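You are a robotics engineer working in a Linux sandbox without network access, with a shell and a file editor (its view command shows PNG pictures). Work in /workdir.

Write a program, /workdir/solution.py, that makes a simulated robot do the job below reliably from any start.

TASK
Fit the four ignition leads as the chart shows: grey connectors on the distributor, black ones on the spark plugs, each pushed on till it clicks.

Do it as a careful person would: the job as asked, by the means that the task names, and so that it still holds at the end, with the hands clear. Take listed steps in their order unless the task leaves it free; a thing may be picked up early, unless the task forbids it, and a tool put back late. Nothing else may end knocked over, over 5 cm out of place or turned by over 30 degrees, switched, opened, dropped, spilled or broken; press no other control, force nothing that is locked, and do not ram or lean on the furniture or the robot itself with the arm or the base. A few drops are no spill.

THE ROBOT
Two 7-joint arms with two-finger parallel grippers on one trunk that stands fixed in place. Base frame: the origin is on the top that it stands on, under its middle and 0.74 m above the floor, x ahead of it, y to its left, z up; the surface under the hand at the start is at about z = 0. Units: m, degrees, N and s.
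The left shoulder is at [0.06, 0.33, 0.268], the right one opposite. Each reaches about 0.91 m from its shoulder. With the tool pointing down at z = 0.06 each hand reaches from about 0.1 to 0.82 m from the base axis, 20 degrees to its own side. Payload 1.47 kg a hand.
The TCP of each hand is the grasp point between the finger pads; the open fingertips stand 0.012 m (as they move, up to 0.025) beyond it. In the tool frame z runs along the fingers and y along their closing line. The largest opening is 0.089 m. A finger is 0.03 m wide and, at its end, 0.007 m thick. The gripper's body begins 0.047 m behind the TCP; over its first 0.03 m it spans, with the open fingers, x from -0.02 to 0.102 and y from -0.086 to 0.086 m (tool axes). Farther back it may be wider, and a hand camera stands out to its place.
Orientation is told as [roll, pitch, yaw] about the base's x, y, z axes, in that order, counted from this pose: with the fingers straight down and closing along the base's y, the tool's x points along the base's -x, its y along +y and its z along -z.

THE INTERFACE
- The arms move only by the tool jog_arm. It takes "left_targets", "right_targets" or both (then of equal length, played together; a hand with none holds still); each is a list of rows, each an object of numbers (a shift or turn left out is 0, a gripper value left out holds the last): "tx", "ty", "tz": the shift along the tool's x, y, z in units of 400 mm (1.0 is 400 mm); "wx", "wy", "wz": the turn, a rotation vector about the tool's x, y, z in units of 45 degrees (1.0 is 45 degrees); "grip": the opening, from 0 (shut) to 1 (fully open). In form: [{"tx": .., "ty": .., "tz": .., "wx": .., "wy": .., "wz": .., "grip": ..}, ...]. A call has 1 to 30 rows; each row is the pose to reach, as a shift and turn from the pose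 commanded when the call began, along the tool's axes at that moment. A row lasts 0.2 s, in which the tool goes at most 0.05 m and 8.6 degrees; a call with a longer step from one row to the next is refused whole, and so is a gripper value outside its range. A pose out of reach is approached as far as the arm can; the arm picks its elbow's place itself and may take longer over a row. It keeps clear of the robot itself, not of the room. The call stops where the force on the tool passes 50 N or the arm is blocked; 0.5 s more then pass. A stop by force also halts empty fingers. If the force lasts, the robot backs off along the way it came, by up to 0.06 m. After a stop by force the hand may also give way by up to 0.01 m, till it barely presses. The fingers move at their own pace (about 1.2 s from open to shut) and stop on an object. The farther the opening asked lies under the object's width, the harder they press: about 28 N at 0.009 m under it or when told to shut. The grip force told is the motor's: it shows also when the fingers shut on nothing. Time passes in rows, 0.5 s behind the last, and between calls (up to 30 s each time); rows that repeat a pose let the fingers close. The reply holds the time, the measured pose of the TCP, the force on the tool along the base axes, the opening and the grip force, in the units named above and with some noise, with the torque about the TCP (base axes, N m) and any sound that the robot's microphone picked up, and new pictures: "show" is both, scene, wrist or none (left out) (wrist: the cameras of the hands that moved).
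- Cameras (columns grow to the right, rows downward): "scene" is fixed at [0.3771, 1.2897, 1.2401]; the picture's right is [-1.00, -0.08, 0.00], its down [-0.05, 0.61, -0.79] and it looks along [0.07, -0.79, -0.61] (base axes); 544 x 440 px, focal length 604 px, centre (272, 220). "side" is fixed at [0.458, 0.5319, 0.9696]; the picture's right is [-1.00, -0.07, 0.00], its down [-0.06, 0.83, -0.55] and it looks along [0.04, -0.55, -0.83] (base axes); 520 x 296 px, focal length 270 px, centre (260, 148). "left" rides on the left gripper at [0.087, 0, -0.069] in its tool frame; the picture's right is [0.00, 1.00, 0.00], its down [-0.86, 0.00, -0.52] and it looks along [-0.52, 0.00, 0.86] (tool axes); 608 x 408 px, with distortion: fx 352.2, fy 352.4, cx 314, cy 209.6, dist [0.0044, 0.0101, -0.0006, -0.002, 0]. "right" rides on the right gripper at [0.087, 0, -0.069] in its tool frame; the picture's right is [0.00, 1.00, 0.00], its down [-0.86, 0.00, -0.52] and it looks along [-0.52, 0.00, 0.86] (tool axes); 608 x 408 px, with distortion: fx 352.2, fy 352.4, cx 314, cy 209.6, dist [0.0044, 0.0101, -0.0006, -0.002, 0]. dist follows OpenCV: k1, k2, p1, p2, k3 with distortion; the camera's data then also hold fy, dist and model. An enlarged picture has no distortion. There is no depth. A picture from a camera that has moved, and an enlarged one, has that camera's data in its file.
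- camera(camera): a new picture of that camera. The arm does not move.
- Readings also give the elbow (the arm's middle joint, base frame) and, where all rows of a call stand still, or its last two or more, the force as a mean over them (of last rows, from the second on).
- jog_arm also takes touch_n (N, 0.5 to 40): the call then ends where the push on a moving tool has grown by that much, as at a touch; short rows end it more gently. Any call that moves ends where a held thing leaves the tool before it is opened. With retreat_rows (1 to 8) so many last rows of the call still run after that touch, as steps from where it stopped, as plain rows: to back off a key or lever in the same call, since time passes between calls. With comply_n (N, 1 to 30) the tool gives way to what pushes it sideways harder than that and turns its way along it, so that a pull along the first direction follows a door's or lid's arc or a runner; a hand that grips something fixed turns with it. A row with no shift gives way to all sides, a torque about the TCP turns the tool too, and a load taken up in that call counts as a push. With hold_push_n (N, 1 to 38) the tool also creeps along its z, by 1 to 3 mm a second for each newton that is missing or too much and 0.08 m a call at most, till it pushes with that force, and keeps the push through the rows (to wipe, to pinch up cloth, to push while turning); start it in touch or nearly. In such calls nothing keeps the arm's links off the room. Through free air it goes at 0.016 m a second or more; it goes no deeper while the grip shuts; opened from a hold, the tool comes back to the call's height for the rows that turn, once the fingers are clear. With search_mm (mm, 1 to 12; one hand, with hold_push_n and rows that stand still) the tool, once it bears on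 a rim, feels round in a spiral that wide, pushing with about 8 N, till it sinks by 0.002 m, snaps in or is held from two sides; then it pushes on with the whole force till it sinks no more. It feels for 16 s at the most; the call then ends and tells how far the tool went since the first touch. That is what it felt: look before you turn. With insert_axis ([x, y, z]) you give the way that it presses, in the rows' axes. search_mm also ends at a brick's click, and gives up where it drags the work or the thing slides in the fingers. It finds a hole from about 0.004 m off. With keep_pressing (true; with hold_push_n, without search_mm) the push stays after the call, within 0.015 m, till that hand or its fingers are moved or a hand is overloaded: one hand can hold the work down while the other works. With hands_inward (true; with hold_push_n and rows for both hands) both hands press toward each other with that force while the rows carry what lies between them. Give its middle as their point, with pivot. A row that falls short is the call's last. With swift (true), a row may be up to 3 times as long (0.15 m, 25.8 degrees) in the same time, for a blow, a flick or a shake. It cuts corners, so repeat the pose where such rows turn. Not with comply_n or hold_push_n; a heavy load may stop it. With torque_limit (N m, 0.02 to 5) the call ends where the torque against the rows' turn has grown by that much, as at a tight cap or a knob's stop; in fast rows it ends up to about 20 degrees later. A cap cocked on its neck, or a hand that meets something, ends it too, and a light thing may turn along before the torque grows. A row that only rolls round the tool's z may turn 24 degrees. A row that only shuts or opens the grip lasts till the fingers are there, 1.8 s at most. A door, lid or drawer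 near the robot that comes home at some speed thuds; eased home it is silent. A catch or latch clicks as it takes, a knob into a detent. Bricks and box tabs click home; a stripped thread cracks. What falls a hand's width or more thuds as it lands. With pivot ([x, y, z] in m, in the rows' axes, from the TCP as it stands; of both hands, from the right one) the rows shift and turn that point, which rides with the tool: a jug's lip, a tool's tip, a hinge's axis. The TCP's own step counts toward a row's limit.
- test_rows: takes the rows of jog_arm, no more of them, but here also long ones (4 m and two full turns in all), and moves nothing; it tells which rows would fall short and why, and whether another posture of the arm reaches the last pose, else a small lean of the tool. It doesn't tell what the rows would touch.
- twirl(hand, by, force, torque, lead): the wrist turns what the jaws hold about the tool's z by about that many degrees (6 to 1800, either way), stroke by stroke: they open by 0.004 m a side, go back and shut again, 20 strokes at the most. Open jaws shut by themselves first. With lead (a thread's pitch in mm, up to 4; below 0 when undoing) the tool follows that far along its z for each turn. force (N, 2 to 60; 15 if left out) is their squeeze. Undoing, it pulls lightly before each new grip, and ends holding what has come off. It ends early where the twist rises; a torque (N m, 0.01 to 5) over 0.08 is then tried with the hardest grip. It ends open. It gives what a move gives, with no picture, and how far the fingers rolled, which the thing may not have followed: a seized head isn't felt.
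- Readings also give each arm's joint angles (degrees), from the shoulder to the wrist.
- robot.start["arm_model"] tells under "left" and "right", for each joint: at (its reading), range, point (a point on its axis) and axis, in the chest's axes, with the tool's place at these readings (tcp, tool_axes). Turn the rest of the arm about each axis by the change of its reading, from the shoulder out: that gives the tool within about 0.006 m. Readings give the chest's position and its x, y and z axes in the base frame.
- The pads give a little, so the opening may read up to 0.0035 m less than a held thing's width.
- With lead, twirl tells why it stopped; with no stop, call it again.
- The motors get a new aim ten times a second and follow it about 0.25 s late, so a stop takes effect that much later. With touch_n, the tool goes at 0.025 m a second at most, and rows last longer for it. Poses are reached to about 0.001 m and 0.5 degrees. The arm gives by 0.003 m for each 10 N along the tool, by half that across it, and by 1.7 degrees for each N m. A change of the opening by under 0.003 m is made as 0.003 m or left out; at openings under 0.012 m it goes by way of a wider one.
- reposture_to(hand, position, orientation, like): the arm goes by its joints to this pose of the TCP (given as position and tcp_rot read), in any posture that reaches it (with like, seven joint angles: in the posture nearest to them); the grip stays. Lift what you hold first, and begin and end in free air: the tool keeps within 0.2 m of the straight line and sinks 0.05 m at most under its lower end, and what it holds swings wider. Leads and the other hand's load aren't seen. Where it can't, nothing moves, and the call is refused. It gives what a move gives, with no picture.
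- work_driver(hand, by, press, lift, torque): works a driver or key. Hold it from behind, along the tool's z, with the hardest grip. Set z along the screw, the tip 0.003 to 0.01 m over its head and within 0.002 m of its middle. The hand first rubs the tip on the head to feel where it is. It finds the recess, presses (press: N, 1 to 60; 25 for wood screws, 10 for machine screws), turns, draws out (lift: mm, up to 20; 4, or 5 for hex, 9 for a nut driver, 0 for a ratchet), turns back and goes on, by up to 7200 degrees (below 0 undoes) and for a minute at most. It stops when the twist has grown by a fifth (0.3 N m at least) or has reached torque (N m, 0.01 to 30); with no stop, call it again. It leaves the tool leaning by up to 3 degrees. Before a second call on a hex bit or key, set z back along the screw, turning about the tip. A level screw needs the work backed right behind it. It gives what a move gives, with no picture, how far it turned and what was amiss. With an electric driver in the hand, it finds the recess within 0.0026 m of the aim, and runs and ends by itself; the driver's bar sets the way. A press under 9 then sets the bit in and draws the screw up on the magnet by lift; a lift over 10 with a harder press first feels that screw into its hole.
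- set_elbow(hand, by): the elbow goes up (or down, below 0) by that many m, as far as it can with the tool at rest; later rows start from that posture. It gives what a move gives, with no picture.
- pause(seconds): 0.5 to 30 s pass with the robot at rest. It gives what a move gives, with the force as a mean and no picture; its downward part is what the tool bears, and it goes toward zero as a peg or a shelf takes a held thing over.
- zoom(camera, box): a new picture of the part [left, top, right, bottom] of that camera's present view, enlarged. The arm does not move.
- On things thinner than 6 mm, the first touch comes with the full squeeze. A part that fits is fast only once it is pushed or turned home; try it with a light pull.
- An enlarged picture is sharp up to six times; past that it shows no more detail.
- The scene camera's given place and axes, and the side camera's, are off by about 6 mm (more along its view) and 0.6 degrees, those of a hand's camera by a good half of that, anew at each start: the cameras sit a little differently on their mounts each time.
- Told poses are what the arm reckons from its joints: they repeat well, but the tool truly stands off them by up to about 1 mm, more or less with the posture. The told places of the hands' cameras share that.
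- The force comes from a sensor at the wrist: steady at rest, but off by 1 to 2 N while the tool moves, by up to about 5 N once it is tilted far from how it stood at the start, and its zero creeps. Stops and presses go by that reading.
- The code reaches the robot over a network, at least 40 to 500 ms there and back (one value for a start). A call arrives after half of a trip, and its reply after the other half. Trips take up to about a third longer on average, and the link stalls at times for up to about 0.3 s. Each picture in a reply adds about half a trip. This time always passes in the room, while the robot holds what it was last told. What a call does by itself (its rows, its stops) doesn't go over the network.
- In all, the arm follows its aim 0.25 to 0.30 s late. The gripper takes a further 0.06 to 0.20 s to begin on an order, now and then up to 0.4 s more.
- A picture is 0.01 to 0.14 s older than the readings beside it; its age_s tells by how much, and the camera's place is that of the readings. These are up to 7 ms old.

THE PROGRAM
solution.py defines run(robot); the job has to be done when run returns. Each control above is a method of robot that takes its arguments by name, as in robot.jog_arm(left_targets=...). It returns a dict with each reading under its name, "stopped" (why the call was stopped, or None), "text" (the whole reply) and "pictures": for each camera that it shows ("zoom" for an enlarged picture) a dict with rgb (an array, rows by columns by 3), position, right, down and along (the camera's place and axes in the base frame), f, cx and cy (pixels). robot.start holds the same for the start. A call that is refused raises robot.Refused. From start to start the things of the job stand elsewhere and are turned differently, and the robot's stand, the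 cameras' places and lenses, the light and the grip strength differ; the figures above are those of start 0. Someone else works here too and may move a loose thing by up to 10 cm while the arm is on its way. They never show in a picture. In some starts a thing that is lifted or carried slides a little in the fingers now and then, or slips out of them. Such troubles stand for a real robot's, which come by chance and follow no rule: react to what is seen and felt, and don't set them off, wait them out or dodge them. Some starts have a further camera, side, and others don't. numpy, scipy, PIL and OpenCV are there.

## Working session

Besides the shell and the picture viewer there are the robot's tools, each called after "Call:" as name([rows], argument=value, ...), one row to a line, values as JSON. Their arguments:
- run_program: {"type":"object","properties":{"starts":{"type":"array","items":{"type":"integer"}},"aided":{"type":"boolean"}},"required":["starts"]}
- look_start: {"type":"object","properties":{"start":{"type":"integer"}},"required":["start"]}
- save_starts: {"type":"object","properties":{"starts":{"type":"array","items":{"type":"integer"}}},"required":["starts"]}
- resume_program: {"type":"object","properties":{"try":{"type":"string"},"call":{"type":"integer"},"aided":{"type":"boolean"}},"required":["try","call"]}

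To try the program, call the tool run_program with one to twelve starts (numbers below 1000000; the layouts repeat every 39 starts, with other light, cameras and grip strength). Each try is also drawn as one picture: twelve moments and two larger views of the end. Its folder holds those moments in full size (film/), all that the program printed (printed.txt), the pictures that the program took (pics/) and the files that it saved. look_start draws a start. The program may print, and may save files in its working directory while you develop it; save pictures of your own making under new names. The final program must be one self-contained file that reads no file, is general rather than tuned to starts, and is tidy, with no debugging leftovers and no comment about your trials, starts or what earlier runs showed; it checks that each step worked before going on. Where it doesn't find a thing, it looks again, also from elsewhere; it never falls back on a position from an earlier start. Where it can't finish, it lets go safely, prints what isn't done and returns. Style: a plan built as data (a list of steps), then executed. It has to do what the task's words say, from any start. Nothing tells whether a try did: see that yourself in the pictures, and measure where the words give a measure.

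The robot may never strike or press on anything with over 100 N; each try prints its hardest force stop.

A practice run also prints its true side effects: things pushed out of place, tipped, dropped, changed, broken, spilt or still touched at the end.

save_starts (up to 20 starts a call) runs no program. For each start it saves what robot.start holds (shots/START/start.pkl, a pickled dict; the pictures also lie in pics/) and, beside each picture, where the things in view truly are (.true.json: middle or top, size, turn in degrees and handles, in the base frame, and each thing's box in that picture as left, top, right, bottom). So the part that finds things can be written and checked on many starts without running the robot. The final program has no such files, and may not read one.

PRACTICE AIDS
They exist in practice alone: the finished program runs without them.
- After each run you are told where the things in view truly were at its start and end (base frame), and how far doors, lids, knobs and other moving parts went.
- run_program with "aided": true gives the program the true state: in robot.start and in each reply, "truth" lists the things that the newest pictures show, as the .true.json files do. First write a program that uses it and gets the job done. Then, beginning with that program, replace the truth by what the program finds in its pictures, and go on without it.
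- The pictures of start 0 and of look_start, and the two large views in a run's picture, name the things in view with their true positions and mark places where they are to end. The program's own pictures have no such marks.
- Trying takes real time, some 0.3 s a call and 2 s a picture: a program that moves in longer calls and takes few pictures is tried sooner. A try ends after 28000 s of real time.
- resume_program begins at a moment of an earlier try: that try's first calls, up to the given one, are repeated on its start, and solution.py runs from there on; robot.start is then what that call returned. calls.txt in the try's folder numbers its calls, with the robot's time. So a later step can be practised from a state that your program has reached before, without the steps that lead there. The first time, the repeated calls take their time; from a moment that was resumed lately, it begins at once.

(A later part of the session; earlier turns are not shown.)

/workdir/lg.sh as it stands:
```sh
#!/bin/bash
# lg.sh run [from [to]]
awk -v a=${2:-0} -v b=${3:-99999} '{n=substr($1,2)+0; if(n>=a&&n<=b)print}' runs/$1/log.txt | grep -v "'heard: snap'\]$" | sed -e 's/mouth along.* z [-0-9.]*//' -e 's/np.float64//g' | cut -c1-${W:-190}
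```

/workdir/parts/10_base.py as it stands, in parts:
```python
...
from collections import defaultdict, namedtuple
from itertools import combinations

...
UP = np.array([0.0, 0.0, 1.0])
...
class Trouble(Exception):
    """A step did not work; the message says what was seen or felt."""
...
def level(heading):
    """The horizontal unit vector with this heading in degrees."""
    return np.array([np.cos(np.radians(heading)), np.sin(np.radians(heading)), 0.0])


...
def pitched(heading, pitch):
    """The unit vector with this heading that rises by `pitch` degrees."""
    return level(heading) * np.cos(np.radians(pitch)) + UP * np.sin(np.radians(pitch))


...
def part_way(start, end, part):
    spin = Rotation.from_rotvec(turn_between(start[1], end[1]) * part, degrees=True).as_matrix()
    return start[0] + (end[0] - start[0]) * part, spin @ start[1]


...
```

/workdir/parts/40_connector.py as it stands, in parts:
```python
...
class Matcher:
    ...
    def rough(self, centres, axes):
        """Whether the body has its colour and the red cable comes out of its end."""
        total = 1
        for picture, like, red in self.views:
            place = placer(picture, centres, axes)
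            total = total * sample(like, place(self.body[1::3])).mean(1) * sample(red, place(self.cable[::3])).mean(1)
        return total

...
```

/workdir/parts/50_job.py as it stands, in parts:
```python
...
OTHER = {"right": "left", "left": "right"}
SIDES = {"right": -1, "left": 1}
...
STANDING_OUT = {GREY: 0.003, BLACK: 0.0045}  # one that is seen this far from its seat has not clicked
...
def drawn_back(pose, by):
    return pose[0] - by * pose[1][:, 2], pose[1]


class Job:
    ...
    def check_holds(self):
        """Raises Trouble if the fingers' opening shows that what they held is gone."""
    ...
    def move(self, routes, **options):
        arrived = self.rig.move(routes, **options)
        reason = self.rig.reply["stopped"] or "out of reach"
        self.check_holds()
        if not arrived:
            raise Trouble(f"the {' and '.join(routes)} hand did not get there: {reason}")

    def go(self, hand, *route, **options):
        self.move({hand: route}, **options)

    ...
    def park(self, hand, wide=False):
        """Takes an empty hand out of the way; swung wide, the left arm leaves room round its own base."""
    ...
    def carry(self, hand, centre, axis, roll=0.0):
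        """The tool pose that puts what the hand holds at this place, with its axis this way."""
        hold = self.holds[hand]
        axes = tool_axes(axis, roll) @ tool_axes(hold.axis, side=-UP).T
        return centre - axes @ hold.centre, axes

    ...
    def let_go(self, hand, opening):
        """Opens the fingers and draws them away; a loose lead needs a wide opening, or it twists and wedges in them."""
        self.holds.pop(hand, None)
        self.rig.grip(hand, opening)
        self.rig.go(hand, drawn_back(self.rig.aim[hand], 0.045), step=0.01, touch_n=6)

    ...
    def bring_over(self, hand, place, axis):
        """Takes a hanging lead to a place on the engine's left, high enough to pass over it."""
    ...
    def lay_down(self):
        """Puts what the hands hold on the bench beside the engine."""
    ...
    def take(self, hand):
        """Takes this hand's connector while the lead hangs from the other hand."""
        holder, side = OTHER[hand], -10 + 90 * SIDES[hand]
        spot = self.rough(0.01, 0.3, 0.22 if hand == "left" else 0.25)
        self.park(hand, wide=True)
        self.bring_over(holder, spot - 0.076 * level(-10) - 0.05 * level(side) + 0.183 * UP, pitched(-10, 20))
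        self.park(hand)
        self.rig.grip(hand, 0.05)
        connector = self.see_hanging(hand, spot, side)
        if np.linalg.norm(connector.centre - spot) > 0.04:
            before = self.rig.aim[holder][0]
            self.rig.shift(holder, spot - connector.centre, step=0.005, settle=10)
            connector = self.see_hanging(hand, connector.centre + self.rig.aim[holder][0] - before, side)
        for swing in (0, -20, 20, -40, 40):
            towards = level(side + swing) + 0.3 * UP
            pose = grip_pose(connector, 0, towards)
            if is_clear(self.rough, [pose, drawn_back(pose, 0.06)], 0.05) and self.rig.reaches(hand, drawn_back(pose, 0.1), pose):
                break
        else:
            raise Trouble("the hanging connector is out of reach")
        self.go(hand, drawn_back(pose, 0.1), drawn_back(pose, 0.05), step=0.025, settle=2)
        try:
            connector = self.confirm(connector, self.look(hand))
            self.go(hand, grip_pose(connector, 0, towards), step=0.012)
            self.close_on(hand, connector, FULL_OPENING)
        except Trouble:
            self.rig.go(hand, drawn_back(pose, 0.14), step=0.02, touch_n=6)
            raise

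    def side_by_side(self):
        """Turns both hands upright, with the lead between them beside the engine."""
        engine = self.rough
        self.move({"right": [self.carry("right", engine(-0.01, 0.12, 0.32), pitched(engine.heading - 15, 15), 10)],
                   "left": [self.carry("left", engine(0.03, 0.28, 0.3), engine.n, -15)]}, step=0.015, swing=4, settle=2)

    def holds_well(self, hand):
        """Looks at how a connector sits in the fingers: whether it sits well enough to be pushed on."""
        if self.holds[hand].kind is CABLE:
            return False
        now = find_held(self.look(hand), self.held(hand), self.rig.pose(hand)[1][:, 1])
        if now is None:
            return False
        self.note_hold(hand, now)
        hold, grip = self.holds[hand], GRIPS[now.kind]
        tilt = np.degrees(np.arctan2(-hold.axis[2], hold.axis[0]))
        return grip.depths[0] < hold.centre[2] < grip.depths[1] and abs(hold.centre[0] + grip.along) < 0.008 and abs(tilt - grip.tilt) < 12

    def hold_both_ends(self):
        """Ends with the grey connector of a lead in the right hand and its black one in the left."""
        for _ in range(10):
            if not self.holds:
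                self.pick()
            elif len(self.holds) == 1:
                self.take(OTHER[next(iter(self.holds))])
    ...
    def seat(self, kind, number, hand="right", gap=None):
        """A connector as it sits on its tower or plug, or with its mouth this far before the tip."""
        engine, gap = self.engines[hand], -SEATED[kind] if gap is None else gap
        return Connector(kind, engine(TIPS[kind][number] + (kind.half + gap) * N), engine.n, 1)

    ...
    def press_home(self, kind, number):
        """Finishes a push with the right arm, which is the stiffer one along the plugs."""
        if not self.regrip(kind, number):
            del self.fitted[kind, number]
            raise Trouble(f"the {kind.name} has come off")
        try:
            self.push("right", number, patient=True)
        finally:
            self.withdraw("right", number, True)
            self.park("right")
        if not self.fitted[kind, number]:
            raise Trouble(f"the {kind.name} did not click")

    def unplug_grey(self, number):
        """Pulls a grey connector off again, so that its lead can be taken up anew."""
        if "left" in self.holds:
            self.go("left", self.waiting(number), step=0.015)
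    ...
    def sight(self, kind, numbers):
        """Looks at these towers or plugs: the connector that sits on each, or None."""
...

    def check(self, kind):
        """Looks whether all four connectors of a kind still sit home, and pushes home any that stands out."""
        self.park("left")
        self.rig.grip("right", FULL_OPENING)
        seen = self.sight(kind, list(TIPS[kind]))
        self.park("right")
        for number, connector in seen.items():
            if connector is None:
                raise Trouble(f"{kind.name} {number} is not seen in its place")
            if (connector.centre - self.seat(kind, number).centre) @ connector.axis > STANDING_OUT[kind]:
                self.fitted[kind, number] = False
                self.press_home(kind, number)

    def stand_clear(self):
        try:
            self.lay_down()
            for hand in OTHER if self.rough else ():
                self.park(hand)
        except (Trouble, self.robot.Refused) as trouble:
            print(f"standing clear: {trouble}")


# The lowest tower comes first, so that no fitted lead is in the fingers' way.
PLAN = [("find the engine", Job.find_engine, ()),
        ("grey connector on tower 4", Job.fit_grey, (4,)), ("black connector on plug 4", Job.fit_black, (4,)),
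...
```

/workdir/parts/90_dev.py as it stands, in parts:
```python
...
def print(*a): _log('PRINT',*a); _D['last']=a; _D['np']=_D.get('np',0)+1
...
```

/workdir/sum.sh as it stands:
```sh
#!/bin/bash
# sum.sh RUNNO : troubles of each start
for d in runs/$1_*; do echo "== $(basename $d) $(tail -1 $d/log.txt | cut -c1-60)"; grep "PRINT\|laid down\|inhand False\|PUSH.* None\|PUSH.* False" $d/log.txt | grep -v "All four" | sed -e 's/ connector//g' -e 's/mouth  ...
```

```bash
cd /workdir && cat parts/40_connector.py; ./sum.sh 029 | cut -c1-220
```

```text
# ---------------------------------------------------------------- the connectors

# `brightness` bounds that of a pixel against the bench; `shade` that of the whole body against its red cable.
Kind = namedtuple("Kind", "name radius half shoulder brightness shade")
Connector = namedtuple("Connector", "kind centre axis score")  # the axis points from the mouth to the cable
GREY = Kind("grey connector", 0.010, 0.020, 0.008, (-0.85, -0.5, 0.55, 0.9), (-0.75, -0.5))
BLACK = Kind("black connector", 0.009, 0.030, 0.018, (-9.0, -8.0, -0.15, 0.1), (-0.4, -0.7))
CABLE = Kind("cable", 0.0035, None, None, None, None)
GOOD_MATCH = 0.65
LEVEL, IN_SPACE = (0.002 * np.eye(3)[:2], 0.08 * UP[None]), (0.003 * np.eye(3), 0.12 * np.eye(3))  # shifts and swings
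ALL_WAYS = np.array([pitched(137.5 * index, np.degrees(np.arcsin(z))) for index, z in enumerate(np.linspace(-0.997, 0.997, 300))])


def redness(picture):
    return ramp(picture.tones[1], 0.55, 0.95)


def likeness(picture, kind):
    """How much each pixel looks like this kind of connector."""
    bright, warm, blue = picture.tones
    return (ramp(-np.hypot(warm - 0.2, blue + 0.38), -0.3, -0.16)
            * ramp(bright, *kind.brightness[:2]) * (1 - ramp(bright, *kind.brightness[2:])))


def clutter(picture):
    """How unlike the bare bench each pixel is."""
    bright, warm, blue = picture.tones
    return np.maximum(ramp(np.hypot(warm, blue), 0.24, 0.34), ramp(-bright, 0.8, 1.0))


def placer(picture, centres, axes):
    """A function that gives the pixels of model points for each guess of a round thing's centre and axis.

    Model points are given along the axis, sideways in the picture, towards the camera, and towards
    that side of the mouth's rim which stands out against the background.
    """
    sight = unit(picture.place - centres)
    sideways = unit(np.cross(axes, sight))
    facing = np.cross(sideways, axes)
    bases = np.stack([axes, sideways, facing, facing * np.sign(np.sum(axes * sight, -1, keepdims=True))], 1)
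    return lambda points: picture.project(centres[:, None] + points @ bases)


class Matcher:
    """Scores guesses of a connector's centre and axis against pictures."""

    def __init__(self, kind, pictures):
        self.kind = kind
        self.views = [(picture, likeness(picture, kind), redness(picture)) for picture in pictures]
        half, radius = kind.half, kind.radius

        def girth(s):
            return np.interp(s, [kind.shoulder, half], [radius, 0.004])

        self.body = np.array([(s, 0.5 * side * girth(s), 0.8 * girth(s), 0)
                              for s in np.linspace(0.004 - half, half - 0.004, 7) for side in (-1, 0, 1)])
        self.cable = np.array([(half + s, 0.0015 * side, 0, 0) for s in (0.002, 0.004, 0.008, 0.012) for side in (-1, 1)])
        self.beside = np.array([(half + s, 0.007 * side, 0, 0) for side in (-1, 1) for s in (0.001, 0.005)])
        # Each outline point comes with the way that leads out of the connector there.
        outline = [((-half, radius * np.cos(a), 0, radius * np.sin(a)), (-1, np.cos(a), 0, np.sin(a)))
                   for a in np.radians(np.linspace(45, 135, 7))]
        outline += [((half, CABLE.radius * np.cos(a), CABLE.radius * np.sin(a), 0), (1, -0.5 * np.cos(a), -1, 0))
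                    for a in np.radians([60, 80, 100, 120])]
        outline += [((s, side * girth(s), 0, 0), (0.4 * (s > kind.shoulder), side, 0, 0))
                    for s in np.linspace(0.002 - half, half - 0.003, 9) for side in (-1, 1)]
        outline += [((half + s, side * CABLE.radius, 0, 0), (0, side, 0, 0)) for s in (0.003, 0.007) for side in (-1, 1)]
        self.outline, self.outward = np.array(outline).transpose(1, 0, 2)

    def rough(self, centres, axes):
        """Whether the body has its colour and the red cable comes out of its end."""
        total = 1
        for picture, like, red in self.views:
            place = placer(picture, centres, axes)
            total = total * sample(like, place(self.body[1::3])).mean(1) * sample(red, place(self.cable[::3])).mean(1)
        return total

    def fine(self, centres, axes):
        """The same, and whether the shade is right, the cable thin and the outline clear; near 1 for a good match."""
        total = 1
        for picture, like, red in self.views:
            place = placer(picture, centres, axes)
            edge = place(self.outline)
            across = 1.3 * unit(place(self.outline + 0.001 * self.outward) - edge + 1e-9)
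            step = np.linalg.norm(sample(picture.light, edge - across) - sample(picture.light, edge + across), axis=-1)
            step = np.where(picture.shows(edge, 4), step, 0.15)
            body, cable = place(self.body), place(self.cable)
            shade = sample(picture.light, body).mean((1, 2)) - np.median(sample(picture.light, cable)[..., 0], 1)
            terms = np.array([sample(like, body).mean(1), sample(red, cable).mean(1), ramp(shade, *self.kind.shade),
                              1 - 0.6 * sample(red, place(self.beside)).mean(1)])
            total = total * 1.4 * np.mean(step / (step + 0.25), 1) * np.prod(0.15 + 0.85 * terms, 0)
        return total ** (1 / len(self.views))

    def refine(self, centre, axis, shifts, swings):
        """Climbs to the best match nearby, shifting and swinging only along the given vectors."""
        chance = np.random.default_rng(0)
        for size in 0.78 ** np.arange(14):
            centres = centre + size * chance.normal(size=(200, len(shifts))) @ shifts
            axes = unit(axis + np.cross(size * chance.normal(size=(200, len(swings))) @ swings, axis))
            best = np.argsort(-self.fine(centres, axes))[:8]
            centre, axis = centres[best].mean(0), unit(axes[best].mean(0))
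        return Connector(self.kind, centre, axis, float(self.fine(centre[None], axis[None])[0]))

    def settle(self, centre, axis):
        """The best match nearby; one that lies flat on the bench is preferred."""
        free = self.refine(centre, axis, *IN_SPACE)
        if free.centre[2] > self.kind.radius + 0.008:
            return free
        flat = self.refine(np.r_[free.centre[:2], self.kind.radius], level(heading_of(free.axis)), *LEVEL)
        return free if free.score > flat.score + 0.04 else flat

    def search(self, exits):
        """Tries all axes at each place where the cable may come out; gives the good matches."""
        centres = (exits[:, None] - ALL_WAYS * (self.kind.half + 0.001)).reshape(-1, 3)
        axes = np.tile(ALL_WAYS, (len(exits), 1))
        likely = np.argsort(-self.rough(centres, axes))[:12000]
        centres, axes, found = centres[likely], axes[likely], []
        scores = self.fine(centres, axes)
        while len(found) < 6 and scores.max() > 0.25:
            best = np.argmax(scores)
            found.append(self.settle(centres[best], axes[best]))
            scores[np.linalg.norm(centres - centres[best], axis=1) < 0.015] = 0
        return [match for match in found if match.score > GOOD_MATCH]


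def cable_ends(picture, kind):
    """Marks the red pixels next to the colour of this kind of connector."""
    near = cv2.dilate(cv2.blur(likeness(picture, kind), (3, 3)), np.ones((9, 9)))
    return np.float32(redness(picture) * near > 0.4)


def likely_exits(pictures, kind, near, reach):
    """The places within `reach` of another where all the pictures show the cable leaving this kind of connector."""
    first, *others = pictures
    rays = first.rays(2.0 * np.argwhere(cable_ends(first, kind)[::2, ::2])[:, ::-1])
    depths = np.linalg.norm(near - first.place) + np.arange(-reach, reach, 0.004)
    exits = (first.place + rays[:, None] * depths[:, None]).reshape(-1, 3)
    exits = exits[(np.linalg.norm(exits - near, axis=1) < reach) & (exits[:, 2] > -0.005)]
    for picture in others:
        exits = exits[sample(cable_ends(picture, kind), picture.project(exits)) > 0.5]
    return exits


def in_line(picture, place, connector):
    """Whether the picture shows this place in front of the connector or behind it."""
    spine = connector.centre + np.linspace(-1, 1, 9)[:, None] * connector.kind.half * connector.axis
    return np.linalg.norm(np.cross(spine - place, unit(place - picture.place)), axis=1).min() < 0.01


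def find_connectors(pictures, near, reach, known=()):
    """The connectors within `reach` of a place, other than the known ones, that two of the pictures or more show."""
    found = []
    for views in [pictures, *combinations(pictures, 2)]:
        matches = []
        for kind in (GREY, BLACK):
            exits = likely_exits(views, kind, near, reach)
            for other in [*found, *known]:
                exits = exits[np.linalg.norm(exits - other.centre - other.kind.half * other.axis, axis=1) > 0.016]
            if len(exits):
                matches += Matcher(kind, views).search(exits[::len(exits) // 1500 + 1])
        for match in sorted(matches, key=lambda match: -match.score):
            rivals = found + [other for other in known if match.score < 0.85]
            own_views = sum(not any(in_line(picture, match.centre, other) for other in rivals) for picture in views)
            bare = any(picture.shows(pixel, 8) and sample(clutter(picture), pixel) < 0.3
                       for picture in pictures for pixel in [picture.project(match.centre)])
            if own_views >= 2 and not bare and all(np.linalg.norm(match.centre - other.centre) > 0.014 for other in known):
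                found.append(match)
    return found


def find_seated(picture, seat, travel):
    """How far out a connector stands from its seat. Its cable may have swung it; it is given as if straight."""
    swings = np.radians(np.arange(-8, 9, 2))
    out, yaw, pitch = (values.reshape(-1, 1) for values in np.meshgrid(np.arange(-0.003, travel, 0.0005), swings, swings[2:-2]))
    axes = unit(seat.axis + yaw * np.cross(UP, seat.axis) + pitch * UP)
    centres = seat.centre + out * seat.axis
    scores = Matcher(seat.kind, [picture]).fine(centres + seat.kind.half * (axes - seat.axis), axes)
    scores -= 0.4 * np.hypot(yaw, 2 * pitch).ravel()
    return seat._replace(centre=centres[np.argmax(scores)], score=scores.max())


def find_held(picture, expected, closing):
    """Where a connector sits between the fingers now, or None; it can only have slid or swung in their plane."""
    kind, tones = expected.kind, np.dstack(picture.tones)
    sight = unit(expected.centre - picture.place)
    across = np.cross(sight, closing)

    def steps(ends, axes, radius):
        arc = np.array([(0, radius * np.cos(a), radius * np.sin(a), 0) for a in np.radians(np.linspace(50, 130, 9))])
        pixels = placer(picture, ends, axes)(arc)
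        return sample(tones, pixels - (0, 2)) - sample(tones, pixels + (0, 2)), picture.shows(pixels, 6)

    # The place where the red cable begins is plain to see; the mouth's rim then tells a slide from a swing.
    shifts = np.arange(-0.02, 0.02, 0.0001)
    exits = expected.centre + kind.half * expected.axis + shifts[:, None] * across
    reddening = steps(exits, np.tile(expected.axis, (len(exits), 1)), CABLE.radius)[0][..., 1].mean(1)
    if reddening.max() < 0.25:
        return None
    shift, ray = shifts[np.argmax(reddening)], unit(exits[np.argmax(reddening)] - picture.place)
    axes = Rotation.from_rotvec(np.arange(-60, 60, 0.25)[:, None] * closing, degrees=True).apply(expected.axis)
    distances = (expected.centre + kind.half * axes - picture.place) @ sight / (ray @ sight)
    centres = picture.place + distances[:, None] * ray - kind.half * axes
    change, shown = steps(centres - kind.half * axes, axes, kind.radius)
    scores = np.where(shown, np.tanh(np.linalg.norm(change / (0.5, 0.3, 0.3), axis=-1)), 0.5).mean(1)
    scores -= 0.5 * (((centres - expected.centre) @ across - shift) / (abs(shift) + 0.001)) ** 2
    return Connector(kind, centres[np.argmax(scores)], axes[np.argmax(scores)], scores.max())


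def trace_cable(pictures, connector, length):
    """Points, 5 mm apart, along the cable that leaves a connector, as far as the pictures show it."""
    ridges = [cv2.GaussianBlur(redness(picture), (0, 0), 1.5) for picture in pictures]
    chance = np.random.default_rng(0)
    paths = connector.centre + connector.kind.half * connector.axis + np.array([[[-0.005], [0]]]) * connector.axis
    totals, misses = np.zeros(1), 0
    while paths.shape[1] * 0.005 < length and misses < 3:
        parents = np.arange(4000) % len(paths)
        ahead = unit(paths[parents, -1] - paths[parents, -2])
        ways = unit(ahead + chance.normal(0, 0.15, ahead.shape))
        points = paths[parents, -1] + 0.005 * ways
        fits = np.array([sample(ridge, picture.project(points)) for picture, ridge in zip(pictures, ridges)])
        totals = totals[parents] + fits.mean(0) - 3 * np.sum((ways - ahead) ** 2, 1) - 300 * np.maximum(0, 0.003 - points[:, 2])
        best = np.argsort(-totals)[:100]
        paths, totals = np.concatenate([paths[parents[best]], points[best, None]], 1), totals[best]
        misses = misses + 1 if fits[:, best[0]].min() < 0.3 else 0
    return paths[0, 1:paths.shape[1] - misses]


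def room_beside(views, spot, axes):
    """The free gap on the tighter side of a thing for fingers that come along these tool axes.

    `views` holds pictures with maps of what is in the way: space is free where any of them looks through it.
    """
    gaps = np.arange(0.003, 0.02, 0.001)
    x, side, z, gap = np.meshgrid(np.linspace(-0.015, 0.017, 9), (-1, 1), np.arange(-0.05, 0.01, 0.003), gaps)
    points = spot.centre + np.stack([x, side * (spot.kind.radius + gap), z], -1) @ axes.T
    taken = points[..., 2] > 0.003
    for picture, obstacles in views:
        pixels = picture.project(points[taken])
        taken[taken] = (sample(obstacles, pixels) > 0.5) | ~picture.shows(pixels, 8)
    return gap[taken].min(initial=gaps[-1])
== 029_start109 [749 1356s] PRINT All four leads are fitted.
[221 413s] PUSH left 3 -15 False 12.8:4,-1,1 13.6:7,0,2 14.8:8,-2,0 .. 21.5:20,2,-0 22.1:22,1,1 22.3:23,-5,-2 22.5:26,2,2 22.8:28,
[347 661s] inhand False right hold [-0.343 -0.    21.906] pitch 0.1 w 0.0059 cable 0.80 at [-0.01  0.12  0.32]
[417 776s] PUSH left 2 -22 False 13.3:3,1,2 13.6:5,-1,0 14.8:7,-1,0 .. 21.8:18,-0,-0 22.1:19,-1,-0 22.3:20,-1,-0 22.4:22,2,1 22.7:
[560 1018s] laid down
[631 1168s] inhand False right hold [ 0.439  0.    18.065] pitch -0.2 w 0.0055 cable 0.80 at [-0.01  0.12  0.32]
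[700 1283s] PUSH left 1 -25 False 14.6:4,1,1 15.6:6,-2,-1 16.5:9,2,1 .. 22.8:17,-2,-0 23.0:18,3,1 23.2:20,0,-0 23.5:21,-2,-1 23.7:
== 029_start111 [563 1050s] PRINT All four leads are fitted.
[79 166s] PRINT grey on tower 4: the grey slipped out of the right hand
[106 217s] PRINT grey on tower 4: the grey slipped out of the right hand
[274 510s] PUSH left 3 -15 False 12.0:6,-3,-1 12.5:8,-0,-0 16.2:7,1,0 .. 20.4:20,1,-1 20.4:22,-2,-0 20.5:23,0,0 20.8:25,-1,-1 21.3
[409 772s] PUSH left 2 -22 False 12.6:5,0,-0 13.4:7,-2,0 14.1:9,2,1 .. 20.8:19,1,0 20.9:20,-0,-1 21.1:22,0,0 21.3:24,-1,-0 21.6:26
== 029_start114 [215 478s] PRINT Not done: grey connector on tower 4; black 
[75 157s] PRINT grey on tower 4: the right and left hand did not get there: out of reach
[76 158s] PRINT grey on tower 4: the right and left hand did not get there: out of reach
[77 159s] PRINT grey on tower 4: the right and left hand did not get there: out of reach
[87 191s] laid down
[140 302s] PRINT grey on tower 4: the right and left hand did not get there: out of reach
[141 303s] PRINT grey on tower 4: the right and left hand did not get there: out of reach
[142 304s] PRINT grey on tower 4: the right and left hand did not get there: out of reach
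[143 305s] PRINT grey on tower 4: the right and left hand did not get there: out of reach
[153 336s] laid down
[198 434s] PRINT grey on tower 4: the right and left hand did not get there: out of reach
[199 435s] PRINT grey on tower 4: the right and left hand did not get there: out of reach
[200 436s] PRINT grey on tower 4: the right and left hand did not get there: out of reach
[210 467s] laid down
[215 478s] PRINT Not done: grey on tower 4; black on plug 4; grey on tower 3; black on plug 3; grey on tower 2; black on plug 2; g
== 029_start116 [775 1818s] PRINT Not done: grey connector on tower 1; black
[179 397s] PRINT grey on tower 3: the right and left hand did not get there: out of reach
[180 398s] PRINT grey on tower 3: the right and left hand did not get there: out of reach
[181 399s] PRINT grey on tower 3: the right and left hand did not get there: out of reach
[191 432s] laid down
[244 568s] PRINT grey on tower 3: the right and left hand did not get there: out of reach
[245 569s] PRINT grey on tower 3: the right and left hand did not get there: out of reach
[246 570s] PRINT grey on tower 3: the right and left hand did not get there: out of reach
[247 572s] PRINT grey on tower 3: the right and left hand did not get there: out of reach
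[257 605s] laid down
[546 1246s] PRINT grey on tower 1: the right and left hand did not get there: out of reach
[547 1247s] PRINT grey on tower 1: the right and left hand did not get there: out of reach
[548 1248s] PRINT grey on tower 1: the right and left hand did not get there: out of reach
[558 1282s] laid down
[657 1502s] PRINT grey on tower 1: the right and left hand did not get there: out of reach
== 029_start127 [340 686s] PRINT Not done: grey connector on tower 3; black 
[186 342s] PRINT grey on tower 3: the right and left hand did not get there: out of reach
[187 343s] PRINT grey on tower 3: the right and left hand did not get there: out of reach
[188 344s] PRINT grey on tower 3: the right and left hand did not get there: out of reach
[198 374s] laid down
[258 502s] PRINT grey on tower 3: the right and left hand did not get there: out of reach
[259 503s] PRINT grey on tower 3: the right and left hand did not get there: out of reach
[260 504s] PRINT grey on tower 3: the right and left hand did not get there: out of reach
[261 505s] PRINT grey on tower 3: the right and left hand did not get there: out of reach
[271 536s] laid down
[323 645s] PRINT grey on tower 3: the right and left hand did not get there: out of reach
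[324 646s] PRINT grey on tower 3: the right and left hand did not get there: out of reach
[325 647s] PRINT grey on tower 3: the right and left hand did not get there: out of reach
[335 678s] laid down
[340 686s] PRINT Not done: grey on tower 3; black on plug 3; grey on tower 2; black on plug 2; grey on tower 1; black on plug 1; c
== 029_start80 [458 870s] PRINT All four leads are fitted.
== 029_start82 [490 924s] PRINT All four leads are fitted.
[224 424s] PUSH left 3 -15 False 10.0:5,-2,-2 13.6:4,1,-1 13.8:7,-1,-1 .. 21.9:20,2,2 22.1:23,-3,-1 22.3:23,1,1 22.8:26,-1,-1 22.9
== 029_start84 [527 1036s] PRINT All four leads are fitted.
[190 394s] inhand False right hold [ 1.106 -0.    20.76 ] pitch 0.2 w 0.0059 cable 0.80 at [-0.01  0.12  0.32]
[375 746s] PUSH left 2 -22 False 8.9:6,-4,-1 12.2:5,0,1 12.3:7,-1,-1 .. 20.3:19,1,0 20.8:22,-2,-1 21.1:23,-0,0 21.1:24,2,1 21.4:26
```

```bash
cd /workdir && ./lg.sh 029_start116 480 | head -90; cat t28.py
```

```text
[484 1086s] PUSH left 2 -22 True 8.8:6,-3,-1 13.9:4,-2,0 14.0:7,0,0 .. 21.8:17,-3,-2 22.0:19,3,0 22.3:21,0,-0 22.5:23,-0,0 27.7:19,0,1
[486 1090s] let go left
[491 1101s] REFUSED reposture_to it found no way there; nothing moved
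[492 1104s]     jog_arm None ['right hand out of reach, approached as far as the arm can: row 5 (row 5: the arm is stretched; short by 0.011 m and 0.0 degrees)']
[498 1111s] scan [-0.1  -0.35  0.  ] grey 0.87 at [-0.005 -0.374  0.01 ] err 0.3mm 0.6deg | black 1.00 at [-0.041 -0.329  0.009] err 0.5mm 0.5deg
[499 1122s] REFUSED reposture_to it found no way there; nothing moved
[500 1124s]     jog_arm None ['right hand out of reach, approached as far as the arm can: row 6 (row 6: the arm is stretched; short by 0.029 m and 3.0 degrees)']
[501 1126s]     jog_arm None ['right hand out of reach, approached as far as the arm can: row 1 (row 1: the arm is stretched; short by 0.032 m and 4.0 degrees)']
[503 1128s]     jog_arm None ['right hand out of reach, approached as far as the arm can: row 1 (row 1: the arm is stretched; short by 0.01 m and 2.0 degrees)']
[506 1130s] scan [-0.01 -0.37  0.01] grey 0.89 at [-0.006 -0.375  0.01 ] err 1.0mm 0.5deg | black 1.02 at [-0.041 -0.329  0.009] err 0.5mm 0.3deg
[507 1130s]     test_rows None ['right hand would fall short: row 1, 2 (row 1: the arm is stretched; short by 0.016 m and 8.0 degrees']
[507 1130s] grasp 3 60 3.4
[508 1130s]     test_rows None ['right hand would fall short: row 1 (row 1: the arm is stretched; short by 0.005 m and 2.0 degrees; a']
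[508 1130s] grasp 7 59 (3.39, 'right', 0, 0.021, True, 'cable 1.00 at [ 0.034 -0.354  0.009]')
[510 1143s] REFUSED reposture_to it found no way there; nothing moved
[511 1146s]     jog_arm None ['right hand out of reach, approached as far as the arm can: row 6 (row 6: the arm is stretched; short by 0.014 m and 8.0 degrees)']
[514 1151s] confirm cable 0.80 at [ 0.034 -0.354  0.009]
[516 1158s] closed right hold [ 0.204 -0.    18.779] pitch 0.0 w 0.0056
[524 1191s] presented right [78.3, 8.0, 9.7, 77.5, -21.2, 96.8, 95.7]
[533 1207s] hanging black connector 1.02 at [-0.045  0.3    0.215] err 3.2mm 35.1deg  off [-38.863 -39.263  -5.466] axis [0.402 0.022 0.915]
[540 1227s] hanging black connector 1.03 at [0.006 0.297 0.218] err 3.0mm 34.4deg  off [-0.771 -4.981 -1.839] axis [0.401 0.005 0.916]
[543 1237s] confirm black connector 1.04 at [0.006 0.297 0.218] err 1.7mm 34.8deg 
[545 1242s] closed left hold [-2.821 -0.     9.124] pitch 1.9 w 0.0152
[546 1246s]     jog_arm None ["left hand out of reach, approached as far as the arm can: row 8 (row 8: the arm would meet the robot's body; short by 0.003 m and 3.0 degrees)"]
[546 1246s] PRINT grey connector on tower 1: the right and left hand did not get there: out of reach
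[547 1247s]     jog_arm None ["left hand out of reach, approached as far as the arm can: row 1 (row 1: the arm would meet the robot's body; short by 0.003 m and 4.0 degrees)"]
[547 1247s] PRINT grey connector on tower 1: the right and left hand did not get there: out of reach
[548 1248s]     jog_arm None ["left hand out of reach, approached as far as the arm can: row 1 (row 1: the arm would meet the robot's body; short by 0.003 m and 4.0 degrees)"]
[548 1248s] PRINT grey connector on tower 1: the right and left hand did not get there: out of reach
[550 1253s] let go left
[555 1263s] presented right [63.6, 6.6, 6.9, 89.3, -0.7, 84.1, 25.3]
[558 1282s] let go right
[558 1282s] laid down
[560 1286s] REFUSED reposture_to it found no way there; nothing moved
[561 1291s]     jog_arm None ['right hand out of reach, approached as far as the arm can: row 20 (row 20: the arm is stretched; short by 0.012 m and 0.0 degrees)']
[564 1295s]     jog_arm None ['right hand out of reach, approached as far as the arm can: row 2 (row 2: joint 4 at its end (1 is at the shoulder); short by 0.017 m and 3.0 degrees)']
[566 1296s]     jog_arm None ['right hand out of reach, approached as far as the arm can: row 1 (row 1: joint 4 at its end (1 is at the shoulder); short by 0.032 m and 6.0 degrees)']
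[567 1296s] scan [-0.1  -0.35  0.  ] grey 0.78 at [-0.242 -0.071  0.011] err 261.5mm 57.3deg
[575 1313s] scan [-0.24 -0.07  0.01] 
[583 1325s] scan [0.02 0.   0.  ] 
[591 1342s] scan [-0.15  0.    0.12] 
[598 1355s] scan [-0.3  0.   0. ] 
[599 1357s] REFUSED reposture_to it found no way there; nothing moved
[600 1362s]     jog_arm None ['right hand out of reach, approached as far as the arm can: row 17 (row 17: the arm is stretched; short by 0.018 m and 1.0 degrees)']
[601 1363s]     jog_arm None ['right hand out of reach, approached as far as the arm can: row 1 (row 1: the arm is stretched; short by 0.031 m and 1.0 degrees)']
[603 1365s]     jog_arm None ['right hand out of reach, approached as far as the arm can: row 1 (row 1: the arm is stretched; short by 0.029 m and 3.0 degrees)']
[606 1368s] scan [-0.06 -0.55  0.  ] 
[607 1370s] REFUSED reposture_to it found no way there; nothing moved
[609 1378s]     jog_arm None ['right hand out of reach, approached as far as the arm can: row 2 (row 2: the arm is stretched; short by 0.028 m and 1.0 degrees)']
[610 1379s]     jog_arm None ['right hand out of reach, approached as far as the arm can: row 1 (row 1: the arm is stretched; short by 0.031 m and 1.0 degrees)']
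[612 1381s]     jog_arm None ['right hand out of reach, approached as far as the arm can: row 1 (row 1: the arm would meet the other arm; short by 0.024 m and 6.0 degrees)']
[614 1382s]     jog_arm None ['right hand out of reach, approached as far as the arm can: row 1 (row 1: the arm would meet the other arm; short by 0.034 m and 5.0 degrees)']
[615 1382s] scan [-0.02  0.45  0.  ] grey 1.02 at [-0.152  0.301  0.05 ] err 30.6mm 3.7deg
[623 1402s] scan [-0.15  0.3   0.05] grey 0.87 at [-0.174  0.295  0.03 ] err 1.6mm 1.7deg
[623 1402s] grasp 3 82 4.0
[624 1402s] grasp 7 81 (4.02, 'right', 0, 0.021, True, 'cable 1.00 at [-0.102  0.298  0.012]')
[629 1420s] confirm cable 0.80 at [-0.102  0.299  0.012]
[631 1427s] closed right hold [ 1.37   0.    17.604] pitch 0.1 w 0.0056
[635 1445s] presented right [77.3, 7.9, 11.0, 78.0, -21.4, 96.6, 96.0]
[644 1461s] hanging black connector 1.06 at [-0.054  0.307  0.242] err 2.3mm 32.4deg  off [-50.05  -40.384  22.1  ] axis [0.372 0.017 0.928]
[651 1482s] hanging black connector 1.04 at [0.01 0.3  0.22] err 2.9mm 32.6deg  off [ 0.368 -0.02   0.173] axis [0.364 0.03  0.931]
[654 1493s] confirm black connector 1.04 at [0.011 0.299 0.22 ] err 2.3mm 32.9deg 
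[656 1497s] closed left hold [-2.739 -0.     8.913] pitch 2.0 w 0.0152
[657 1502s]     jog_arm None ["left hand out of reach, approached as far as the arm can: row 8 (row 8: the arm would meet the robot's body; short by 0.002 m and 3.0 degrees)"]
[657 1502s] PRINT grey connector on tower 1: the right and left hand did not get there: out of reach
[658 1503s]     jog_arm None ["left hand out of reach, approached as far as the arm can: row 1 (row 1: the arm would meet the robot's body; short by 0.003 m and 4.0 degrees)"]
[658 1503s] PRINT grey connector on tower 1: the right and left hand did not get there: out of reach
[659 1504s]     jog_arm None ["left hand out of reach, approached as far as the arm can: row 1 (row 1: the arm would meet the robot's body; short by 0.003 m and 4.0 degrees)"]
[659 1504s] PRINT grey connector on tower 1: the right and left hand did not get there: out of reach
[660 1505s]     jog_arm None ["left hand out of reach, approached as far as the arm can: row 1 (row 1: the arm would meet the robot's body; short by 0.003 m and 4.0 degrees)"]
[660 1505s] PRINT grey connector on tower 1: the right and left hand did not get there: out of reach
[662 1510s] let go left
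[667 1520s] presented right [62.7, 6.7, 7.9, 89.3, -0.8, 84.2, 25.3]
[670 1539s] let go right
[670 1539s] laid down
[672 1543s] REFUSED reposture_to it found no way there; nothing moved
[673 1545s]     jog_arm None ['right hand out of reach, approached as far as the arm can: row 3 (row 3: the arm would meet the other arm; short by 0.005 m and 0.0 degrees)']
[674 1546s]     jog_arm None ['right hand out of reach, approached as far as the arm can: row 1 (row 1: the arm would meet the other arm; short by 0.032 m and 3.0 degrees)']
[676 1548s]     jog_arm None ['right hand out of reach, approached as far as the arm can: row 1 (row 1: the arm would meet the other arm; short by 0.007 m and 5.0 degrees)']
[678 1549s]     jog_arm None ['right hand out of reach, approached as far as the arm can: row 1 (row 1: the arm would meet the other arm; short by 0.031 m and 5.0 degrees)']
[679 1549s] scan [-0.02  0.45  0.  ] grey 0.89 at [-0.137  0.247  0.046] err 39.5mm 8.2deg | black 0.97 at [-0.06   0.213  0.019] err 10.3mm 10.2deg
[686 1571s] scan [-0.14  0.25  0.05] grey 0.86 at [-0.157  0.238  0.01 ] err 2.8mm 4.0deg | black 1.00 at [-0.063  0.21   0.009] err 1.3mm 1.0deg
[686 1571s] grasp 3 73 3.4
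[693 1591s] scan [-0.06  0.21  0.02] grey 0.86 at [-0.156  0.238  0.013] err 1.6mm 3.4deg | black 0.94 at [-0.063  0.21   0.009] err 1.8mm 0.1deg
[693 1591s] grasp 3 118 3.4
[694 1591s] grasp 7 113 (4.73, 'right', 0, 0.021, True, 'cable 1.00 at [-0.06   0.331  0.009]')
[696 1607s] REFUSED reposture_to it found no way there; nothing moved
[697 1610s]     jog_arm None ['right hand out of reach, approached as far as the arm can: row 11 (row 11: the arm would meet the other arm; short by 0.003 m and 4.0 degrees)']
[698 1611s]     jog_arm None ['right hand out of reach, approached as far as the arm can: row 1 (row 1: the arm would meet the other arm; short by 0.029 m and 2.0 degrees)']
[699 1613s]     jog_arm None ['right hand out of reach, approached as far as the arm can: row 1 (row 1: the arm would meet the other arm; short by 0.019 m and 1.0 degrees)']
from reach2 import *
def dist(h,pose): return .6445-margin(h,pose)
def hold(k):
    g=GRIPS[k]; A=tool_axes(N,0,g.tilt); return Connector(k,np.array([-g.along,0,g.depth]),A.T@N,1)
def car(k,c,a,roll=0):
    H=hold(k); ax=tool_axes(a,roll)@tool_axes(H.axis,side=-UP).T; return c-ax@H.centre,ax
def opt(name,spotf,e,off=90):
    out={k:[] for k in('look','take','path','holdR','takeR','pathR','holdL')}
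    for E in PL:
        for hand,K,HK in(('left',BLACK,GREY),('right',GREY,BLACK)):
            sg=SIDES[hand]; side=e+90*sg; app=e+off*sg; spot=spotf(E)+UP*(.22 if hand=='left' else .25)
            ax=unit(.42*level(e)-.1*level(side)*0+.9*UP) if hand=='left' else unit(.46*level(e)+.88*UP)
            pose=grip_pose(Connector(K,spot,ax,1),0,level(app)+.3*UP)
            fin=car(BLACK,E(.03,.28,.3),E.n,-15) if hand=='left' else car(GREY,E(-.01,.12,.32),pitched(E.heading-15,15),10)
            hp=car(HK,spot-.076*level(e)-.05*level(side)+.183*UP,pitched(e,20))
            looks=[drawn_back((spot+.03*UP,tool_axes(pitched(app+s+180,70),0,10,level(app+s))),.14) for s in(25,0,-25)]
            P=[dist(hand,part_way(pose,fin,t)) for t in np.linspace(0,1,11)]
            if hand=='left': out['look'].append(min(dist(hand,l) for l in looks+[drawn_back(pose,.1)])); out['take'].append(P[0]); out['path'].append(min(P)); out['holdR'].append(dist('right',hp))
            else: out['takeR'].append(min(dist(hand,l) for l in looks)); out['pathR'].append(max(P)); out['holdL'].append(dist('left',hp))
    print(name); 
    for k,v in out.items(): print(f'   {k:6}',' '.join(f'{x*1000:4.0f}' for x in v))
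print([tuple(map(float,E.origin[:2].round(2))) for E in PL])
opt('now',lambda E:E(.01,.3,0),-10)
opt('n.05 u.27',lambda E:E(.05,.27,0),-10)
opt('n.04 u.28 e-20',lambda E:E(.04,.28,0),-20)
opt('n.04 u.28 e-10 app70',lambda E:E(.04,.28,0),-10,70)
opt('n.04 u.28 e-30',lambda E:E(.04,.28,0),-30)
```

```bash
cd /workdir && ./lg.sh 029_start116 700 | head -70; cat reach2.py | head -40
```

```text
[701 1616s] REFUSED reposture_to it found no way there; nothing moved
[702 1617s]     jog_arm None ['right hand out of reach, approached as far as the arm can: row 1 (row 1: the arm would meet the other arm; short by 0.032 m and 4.0 degrees)']
[703 1618s]     jog_arm None ['right hand out of reach, approached as far as the arm can: row 1 (row 1: the arm would meet the other arm; short by 0.032 m and 4.0 degrees)']
[705 1621s]     jog_arm None ['right hand out of reach, approached as far as the arm can: row 5 (row 5: the arm would meet the other arm; short by 0.004 m and 2.0 degrees)']
[707 1623s]     jog_arm None ['right hand out of reach, approached as far as the arm can: row 1 (row 1: the arm would meet the other arm; short by 0.031 m and 5.0 degrees)']
[708 1623s] scan [-0.02  0.45  0.  ] grey 0.89 at [-0.157  0.237  0.01 ] err 2.9mm 4.0deg | black 0.86 at [-0.08   0.218 -0.018] err 33.5mm 59.9deg | black 0.78 at [-0.063  0.211  0.009] err
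[716 1645s] scan [-0.16  0.24  0.01] grey 0.87 at [-0.156  0.238  0.01 ] err 2.4mm 4.0deg | black 0.97 at [-0.063  0.21   0.009] err 1.4mm 0.5deg
[716 1645s] grasp 3 83 3.4
[724 1666s] scan [-0.08  0.22 -0.02] grey 0.87 at [-0.157  0.238  0.01 ] err 2.8mm 4.0deg | black 0.98 at [-0.063  0.21   0.009] err 1.3mm 0.6deg
[724 1666s] grasp 3 152 3.4
[725 1666s] grasp 7 147 (3.6, 'right', -6, 0.021, True, 'cable 1.00 at [-0.122  0.267  0.011]')
[731 1688s] confirm cable 0.80 at [-0.122  0.267  0.011]
[733 1695s] closed right hold [-0.241 -0.    16.942] pitch -0.1 w 0.0056
[737 1713s] presented right [73.9, 8.2, 14.8, 77.7, -22.1, 97.1, 96.5]
[746 1730s] hanging black connector 0.96 at [-0.055  0.304  0.216] err 2.9mm 52.0deg  off [-48.749 -43.052  -4.295] axis [0.576 0.06  0.815]
[753 1753s] hanging black connector 1.05 at [0.009 0.3   0.218] err 2.9mm 52.1deg  off [-0.52  -1.209 -1.538] axis [0.572 0.066 0.818]
[756 1765s] confirm black connector 1.09 at [0.009 0.299 0.219] err 2.2mm 52.5deg 
[758 1769s] closed left hold [-2.869 -0.     9.244] pitch 1.8 w 0.0152
[759 1773s]     jog_arm None ["left hand out of reach, approached as far as the arm can: row 6 (row 6: the arm would meet the robot's body; short by 0.003 m and 3.0 degrees)"]
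[759 1773s] PRINT grey connector on tower 1: the right and left hand did not get there: out of reach
[760 1774s]     jog_arm None ["left hand out of reach, approached as far as the arm can: row 1 (row 1: the arm would meet the robot's body; short by 0.003 m and 4.0 degrees)"]
[760 1774s] PRINT grey connector on tower 1: the right and left hand did not get there: out of reach
[762 1779s] let go left
[767 1788s] presented right [62.1, 6.8, 8.4, 89.3, -0.8, 83.9, 25.4]
[770 1807s] let go right
[770 1807s] laid down
[775 1818s] PRINT Not done: grey connector on tower 1; black connector on plug 1; check the grey connectors; check the black connectors
from reach import *
SH={'left':np.array([.06,.33,.268]),'right':np.array([.06,-.33,.268])}
A=ARMS['right']; print(np.linalg.norm(A.point[3]-A.point[1]),np.linalg.norm(A.point[5]-A.point[3]))
def margin(hand,pose):
    z=pose[1][:,2]; F=pose[0]-.2467*z; d=SH[hand]-F; e=unit(d-z*(d@z)); return .6445-np.linalg.norm(F+.076*e-SH[hand])
def row(name,hand,f): print(f"{name:34s}",' '.join(f"{margin(hand,f(E))*1000:5.0f}" for E in PL))
if __name__=='__main__':
    row('old front r2','right',lambda E:carry('grey',E(.04,.05,.27),E.n,10))
    row('old tower 2 top','right',lambda E:carry('grey',E(.045,-.028,.25),E.n,12))
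    row('old plug 3 top','left',lambda E:carry('black',E(.04,.04,.23),E.n,0))
    row('front r2','right',lambda E:carry('grey',E(.03,.05,.23),pitched(E.heading,15),5))
    for k,ro in((4,0),(3,0),(2,12),(1,0)):
        _,u,z=TOWERS[k]
        row(f'tower {k} top','right',lambda E:carry('grey',E(.04,u,.2),pitched(E.heading,10),ro))
        row(f'tower {k}','right',lambda E:carry('grey',E(.04,u,z),E.n,ro))
    for k,ros in((4,(0,-10)),(3,(0,-10,-20)),(2,(-15,-25,-30)),(1,(-30,-35,-40))):
        _,u,z=PLUGS[k]
        for ro in ros:
            row(f'plug {k} {ro} top','left',lambda E:carry('black',E(.012,u,.19),pitched(E.heading,5),ro))
            row(f'plug {k} {ro}','left',lambda E:carry('black',E(.002,u,z),E.n,ro))
    for h in SURVEYS:
        for t,he,el,ro in SURVEYS[h]: row(f'survey {h} {he}',h,lambda E:look_pose(E(t),.26,E.heading+he,el,ro)); print('    z',look_pose(PL[0](t),.26,45+he,el,ro)[0][2])
    for (n,u),el,ro in OVERVIEWS: row(f'over {n} {u}','right',lambda E:look_pose(E(n,u,0),.42,E.heading,el,ro)); print('    ',PL[0].local(look_pose(PL[0](n,u,0),.42,45,el,ro)[0]))
    row('home r','right',lambda E:(E(-.05,-.25,.33),tool_axes(E.n)))
    row('home r','right',lambda E:(E(-.1,-.2,.36),tool_axes(E.n)))
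```

```bash
cd /workdir && cp -r parts parts_029 && python - <<'EOF'
p='parts/50_job.py'; s=open(p).read()
def rep(a,b):
    global s
    assert s.count(a)==1,(s.count(a),a); s=s.replace(a,b)
rep('''        holder, side = OTHER[hand], -10 + 90 * SIDES[hand]
        spot = self.rough(0.01, 0.3, 0.22 if hand == "left" else 0.25)
        self.park(hand, wide=True)
        self.bring_over(holder, spot - 0.076 * level(-10) - 0.05 * level(side) + 0.183 * UP, pitched(-10, 20))
''','''        holder, side = OTHER[hand], -10 + 80 * SIDES[hand]
        spot = self.rough(0.04, 0.29, 0.22 if hand == "left" else 0.25)
        self.park(hand, wide=True)
        self.bring_over(holder, spot - 0.076 * level(-10) - 0.05 * SIDES[hand] * level(80) + 0.183 * UP, pitched(-10, 20))
''')
rep('''            self.rig.go(hand, drawn_back(pose, 0.14), step=0.02, touch_n=6)
            raise

    def side_by_side(self):
        """Turns both hands upright, with the lead between them beside the engine."""
        engine = self.rough
        self.move({"right": [self.carry("right", engine(-0.01, 0.12, 0.32), pitched(engine.heading - 15, 15), 10)],
                   "left": [self.carry("left", engine(0.03, 0.28, 0.3), engine.n, -15)]}, step=0.015, swing=4, settle=2)
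''','''            self.rig.go(hand, drawn_back(pose, 0.14), step=0.02, touch_n=6)
            raise
        self.swing_out(hand)

    def upright(self):
        """The poses of both hands when they hold a lead between them beside the engine."""
        engine = self.rough
        return {"right": self.carry("right", engine(-0.01, 0.12, 0.32), pitched(engine.heading - 15, 15), 10),
                "left": self.carry("left", engine(0.03, 0.28, 0.3), engine.n, -15)}

    def swing_out(self, taker):
        """Goes half way to the upright poses, by a way that keeps the taking hand's wrist off its shoulder."""
        poses = {hand: part_way(self.rig.aim[hand], end, 0.5) for hand, end in self.upright().items()}
        poses[taker] = self.carry(taker, poses[taker][0] + 0.03 * level(0), pitched(-10, 15), -45 * SIDES[taker])
        self.rig.move({hand: [pose] for hand, pose in poses.items()}, step=0.015, swing=4)
        self.check_holds()

    def side_by_side(self):
        """Turns both hands upright, from farther ahead if an arm comes too near the trunk."""
        for _ in range(3):
            arrived = self.rig.move({hand: [pose] for hand, pose in self.upright().items()}, step=0.015, swing=4, settle=2)
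            self.check_holds()
            if arrived:
                return
            self.move({hand: [(place + 0.03 * level(0), axes)] for hand, (place, axes) in self.rig.aim.items()}, step=0.015)
        raise Trouble("the hands could not be turned upright")
''')
rep('''        if not self.fitted[kind, number]:
            raise Trouble(f"the {kind.name} did not click")
''','''        if not self.fitted[kind, number]:
            connector = self.sight(kind, [number])[number]
            if not connector or self.standing_out(connector, number) > STANDING_OUT[kind] / 2:
                raise Trouble(f"the {kind.name} did not click")
            self.fitted[kind, number] = True
''')
rep('''    def check(self, kind):
''','''    def standing_out(self, connector, number):
        return (connector.centre - self.seat(connector.kind, number).centre) @ connector.axis

    def check(self, kind):
''')
rep('''            if (connector.centre - self.seat(kind, number).centre) @ connector.axis > STANDING_OUT[kind]:
''','''            if self.standing_out(connector, number) > STANDING_OUT[kind]:
''')
rep('''    def stand_clear(self):
        try:
            self.lay_down()
            for hand in OTHER if self.rough else ():
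                self.park(hand)
        except (Trouble, self.robot.Refused) as trouble:
            print(f"standing clear: {trouble}")
''','''    def stand_clear(self):
        """Puts down what the hands hold, unless its other end is fitted, and takes them out of the way."""
        if len(self.fitted) % 2 == 0:
            with suppress(Trouble, self.robot.Refused):
                self.lay_down()
        for hand in OTHER if self.rough else ():
            with suppress(self.robot.Refused):
                if hand in self.holds:
                    self.let_go(hand, 0.045)
                self.park(hand)
''')
open(p,'w').write(s)
p='parts/10_base.py'; s=open(p).read()
rep('from itertools import','from contextlib import suppress\nfrom itertools import')
open(p,'w').write(s)
EOF
./build.sh
```

```text
(no output)
```

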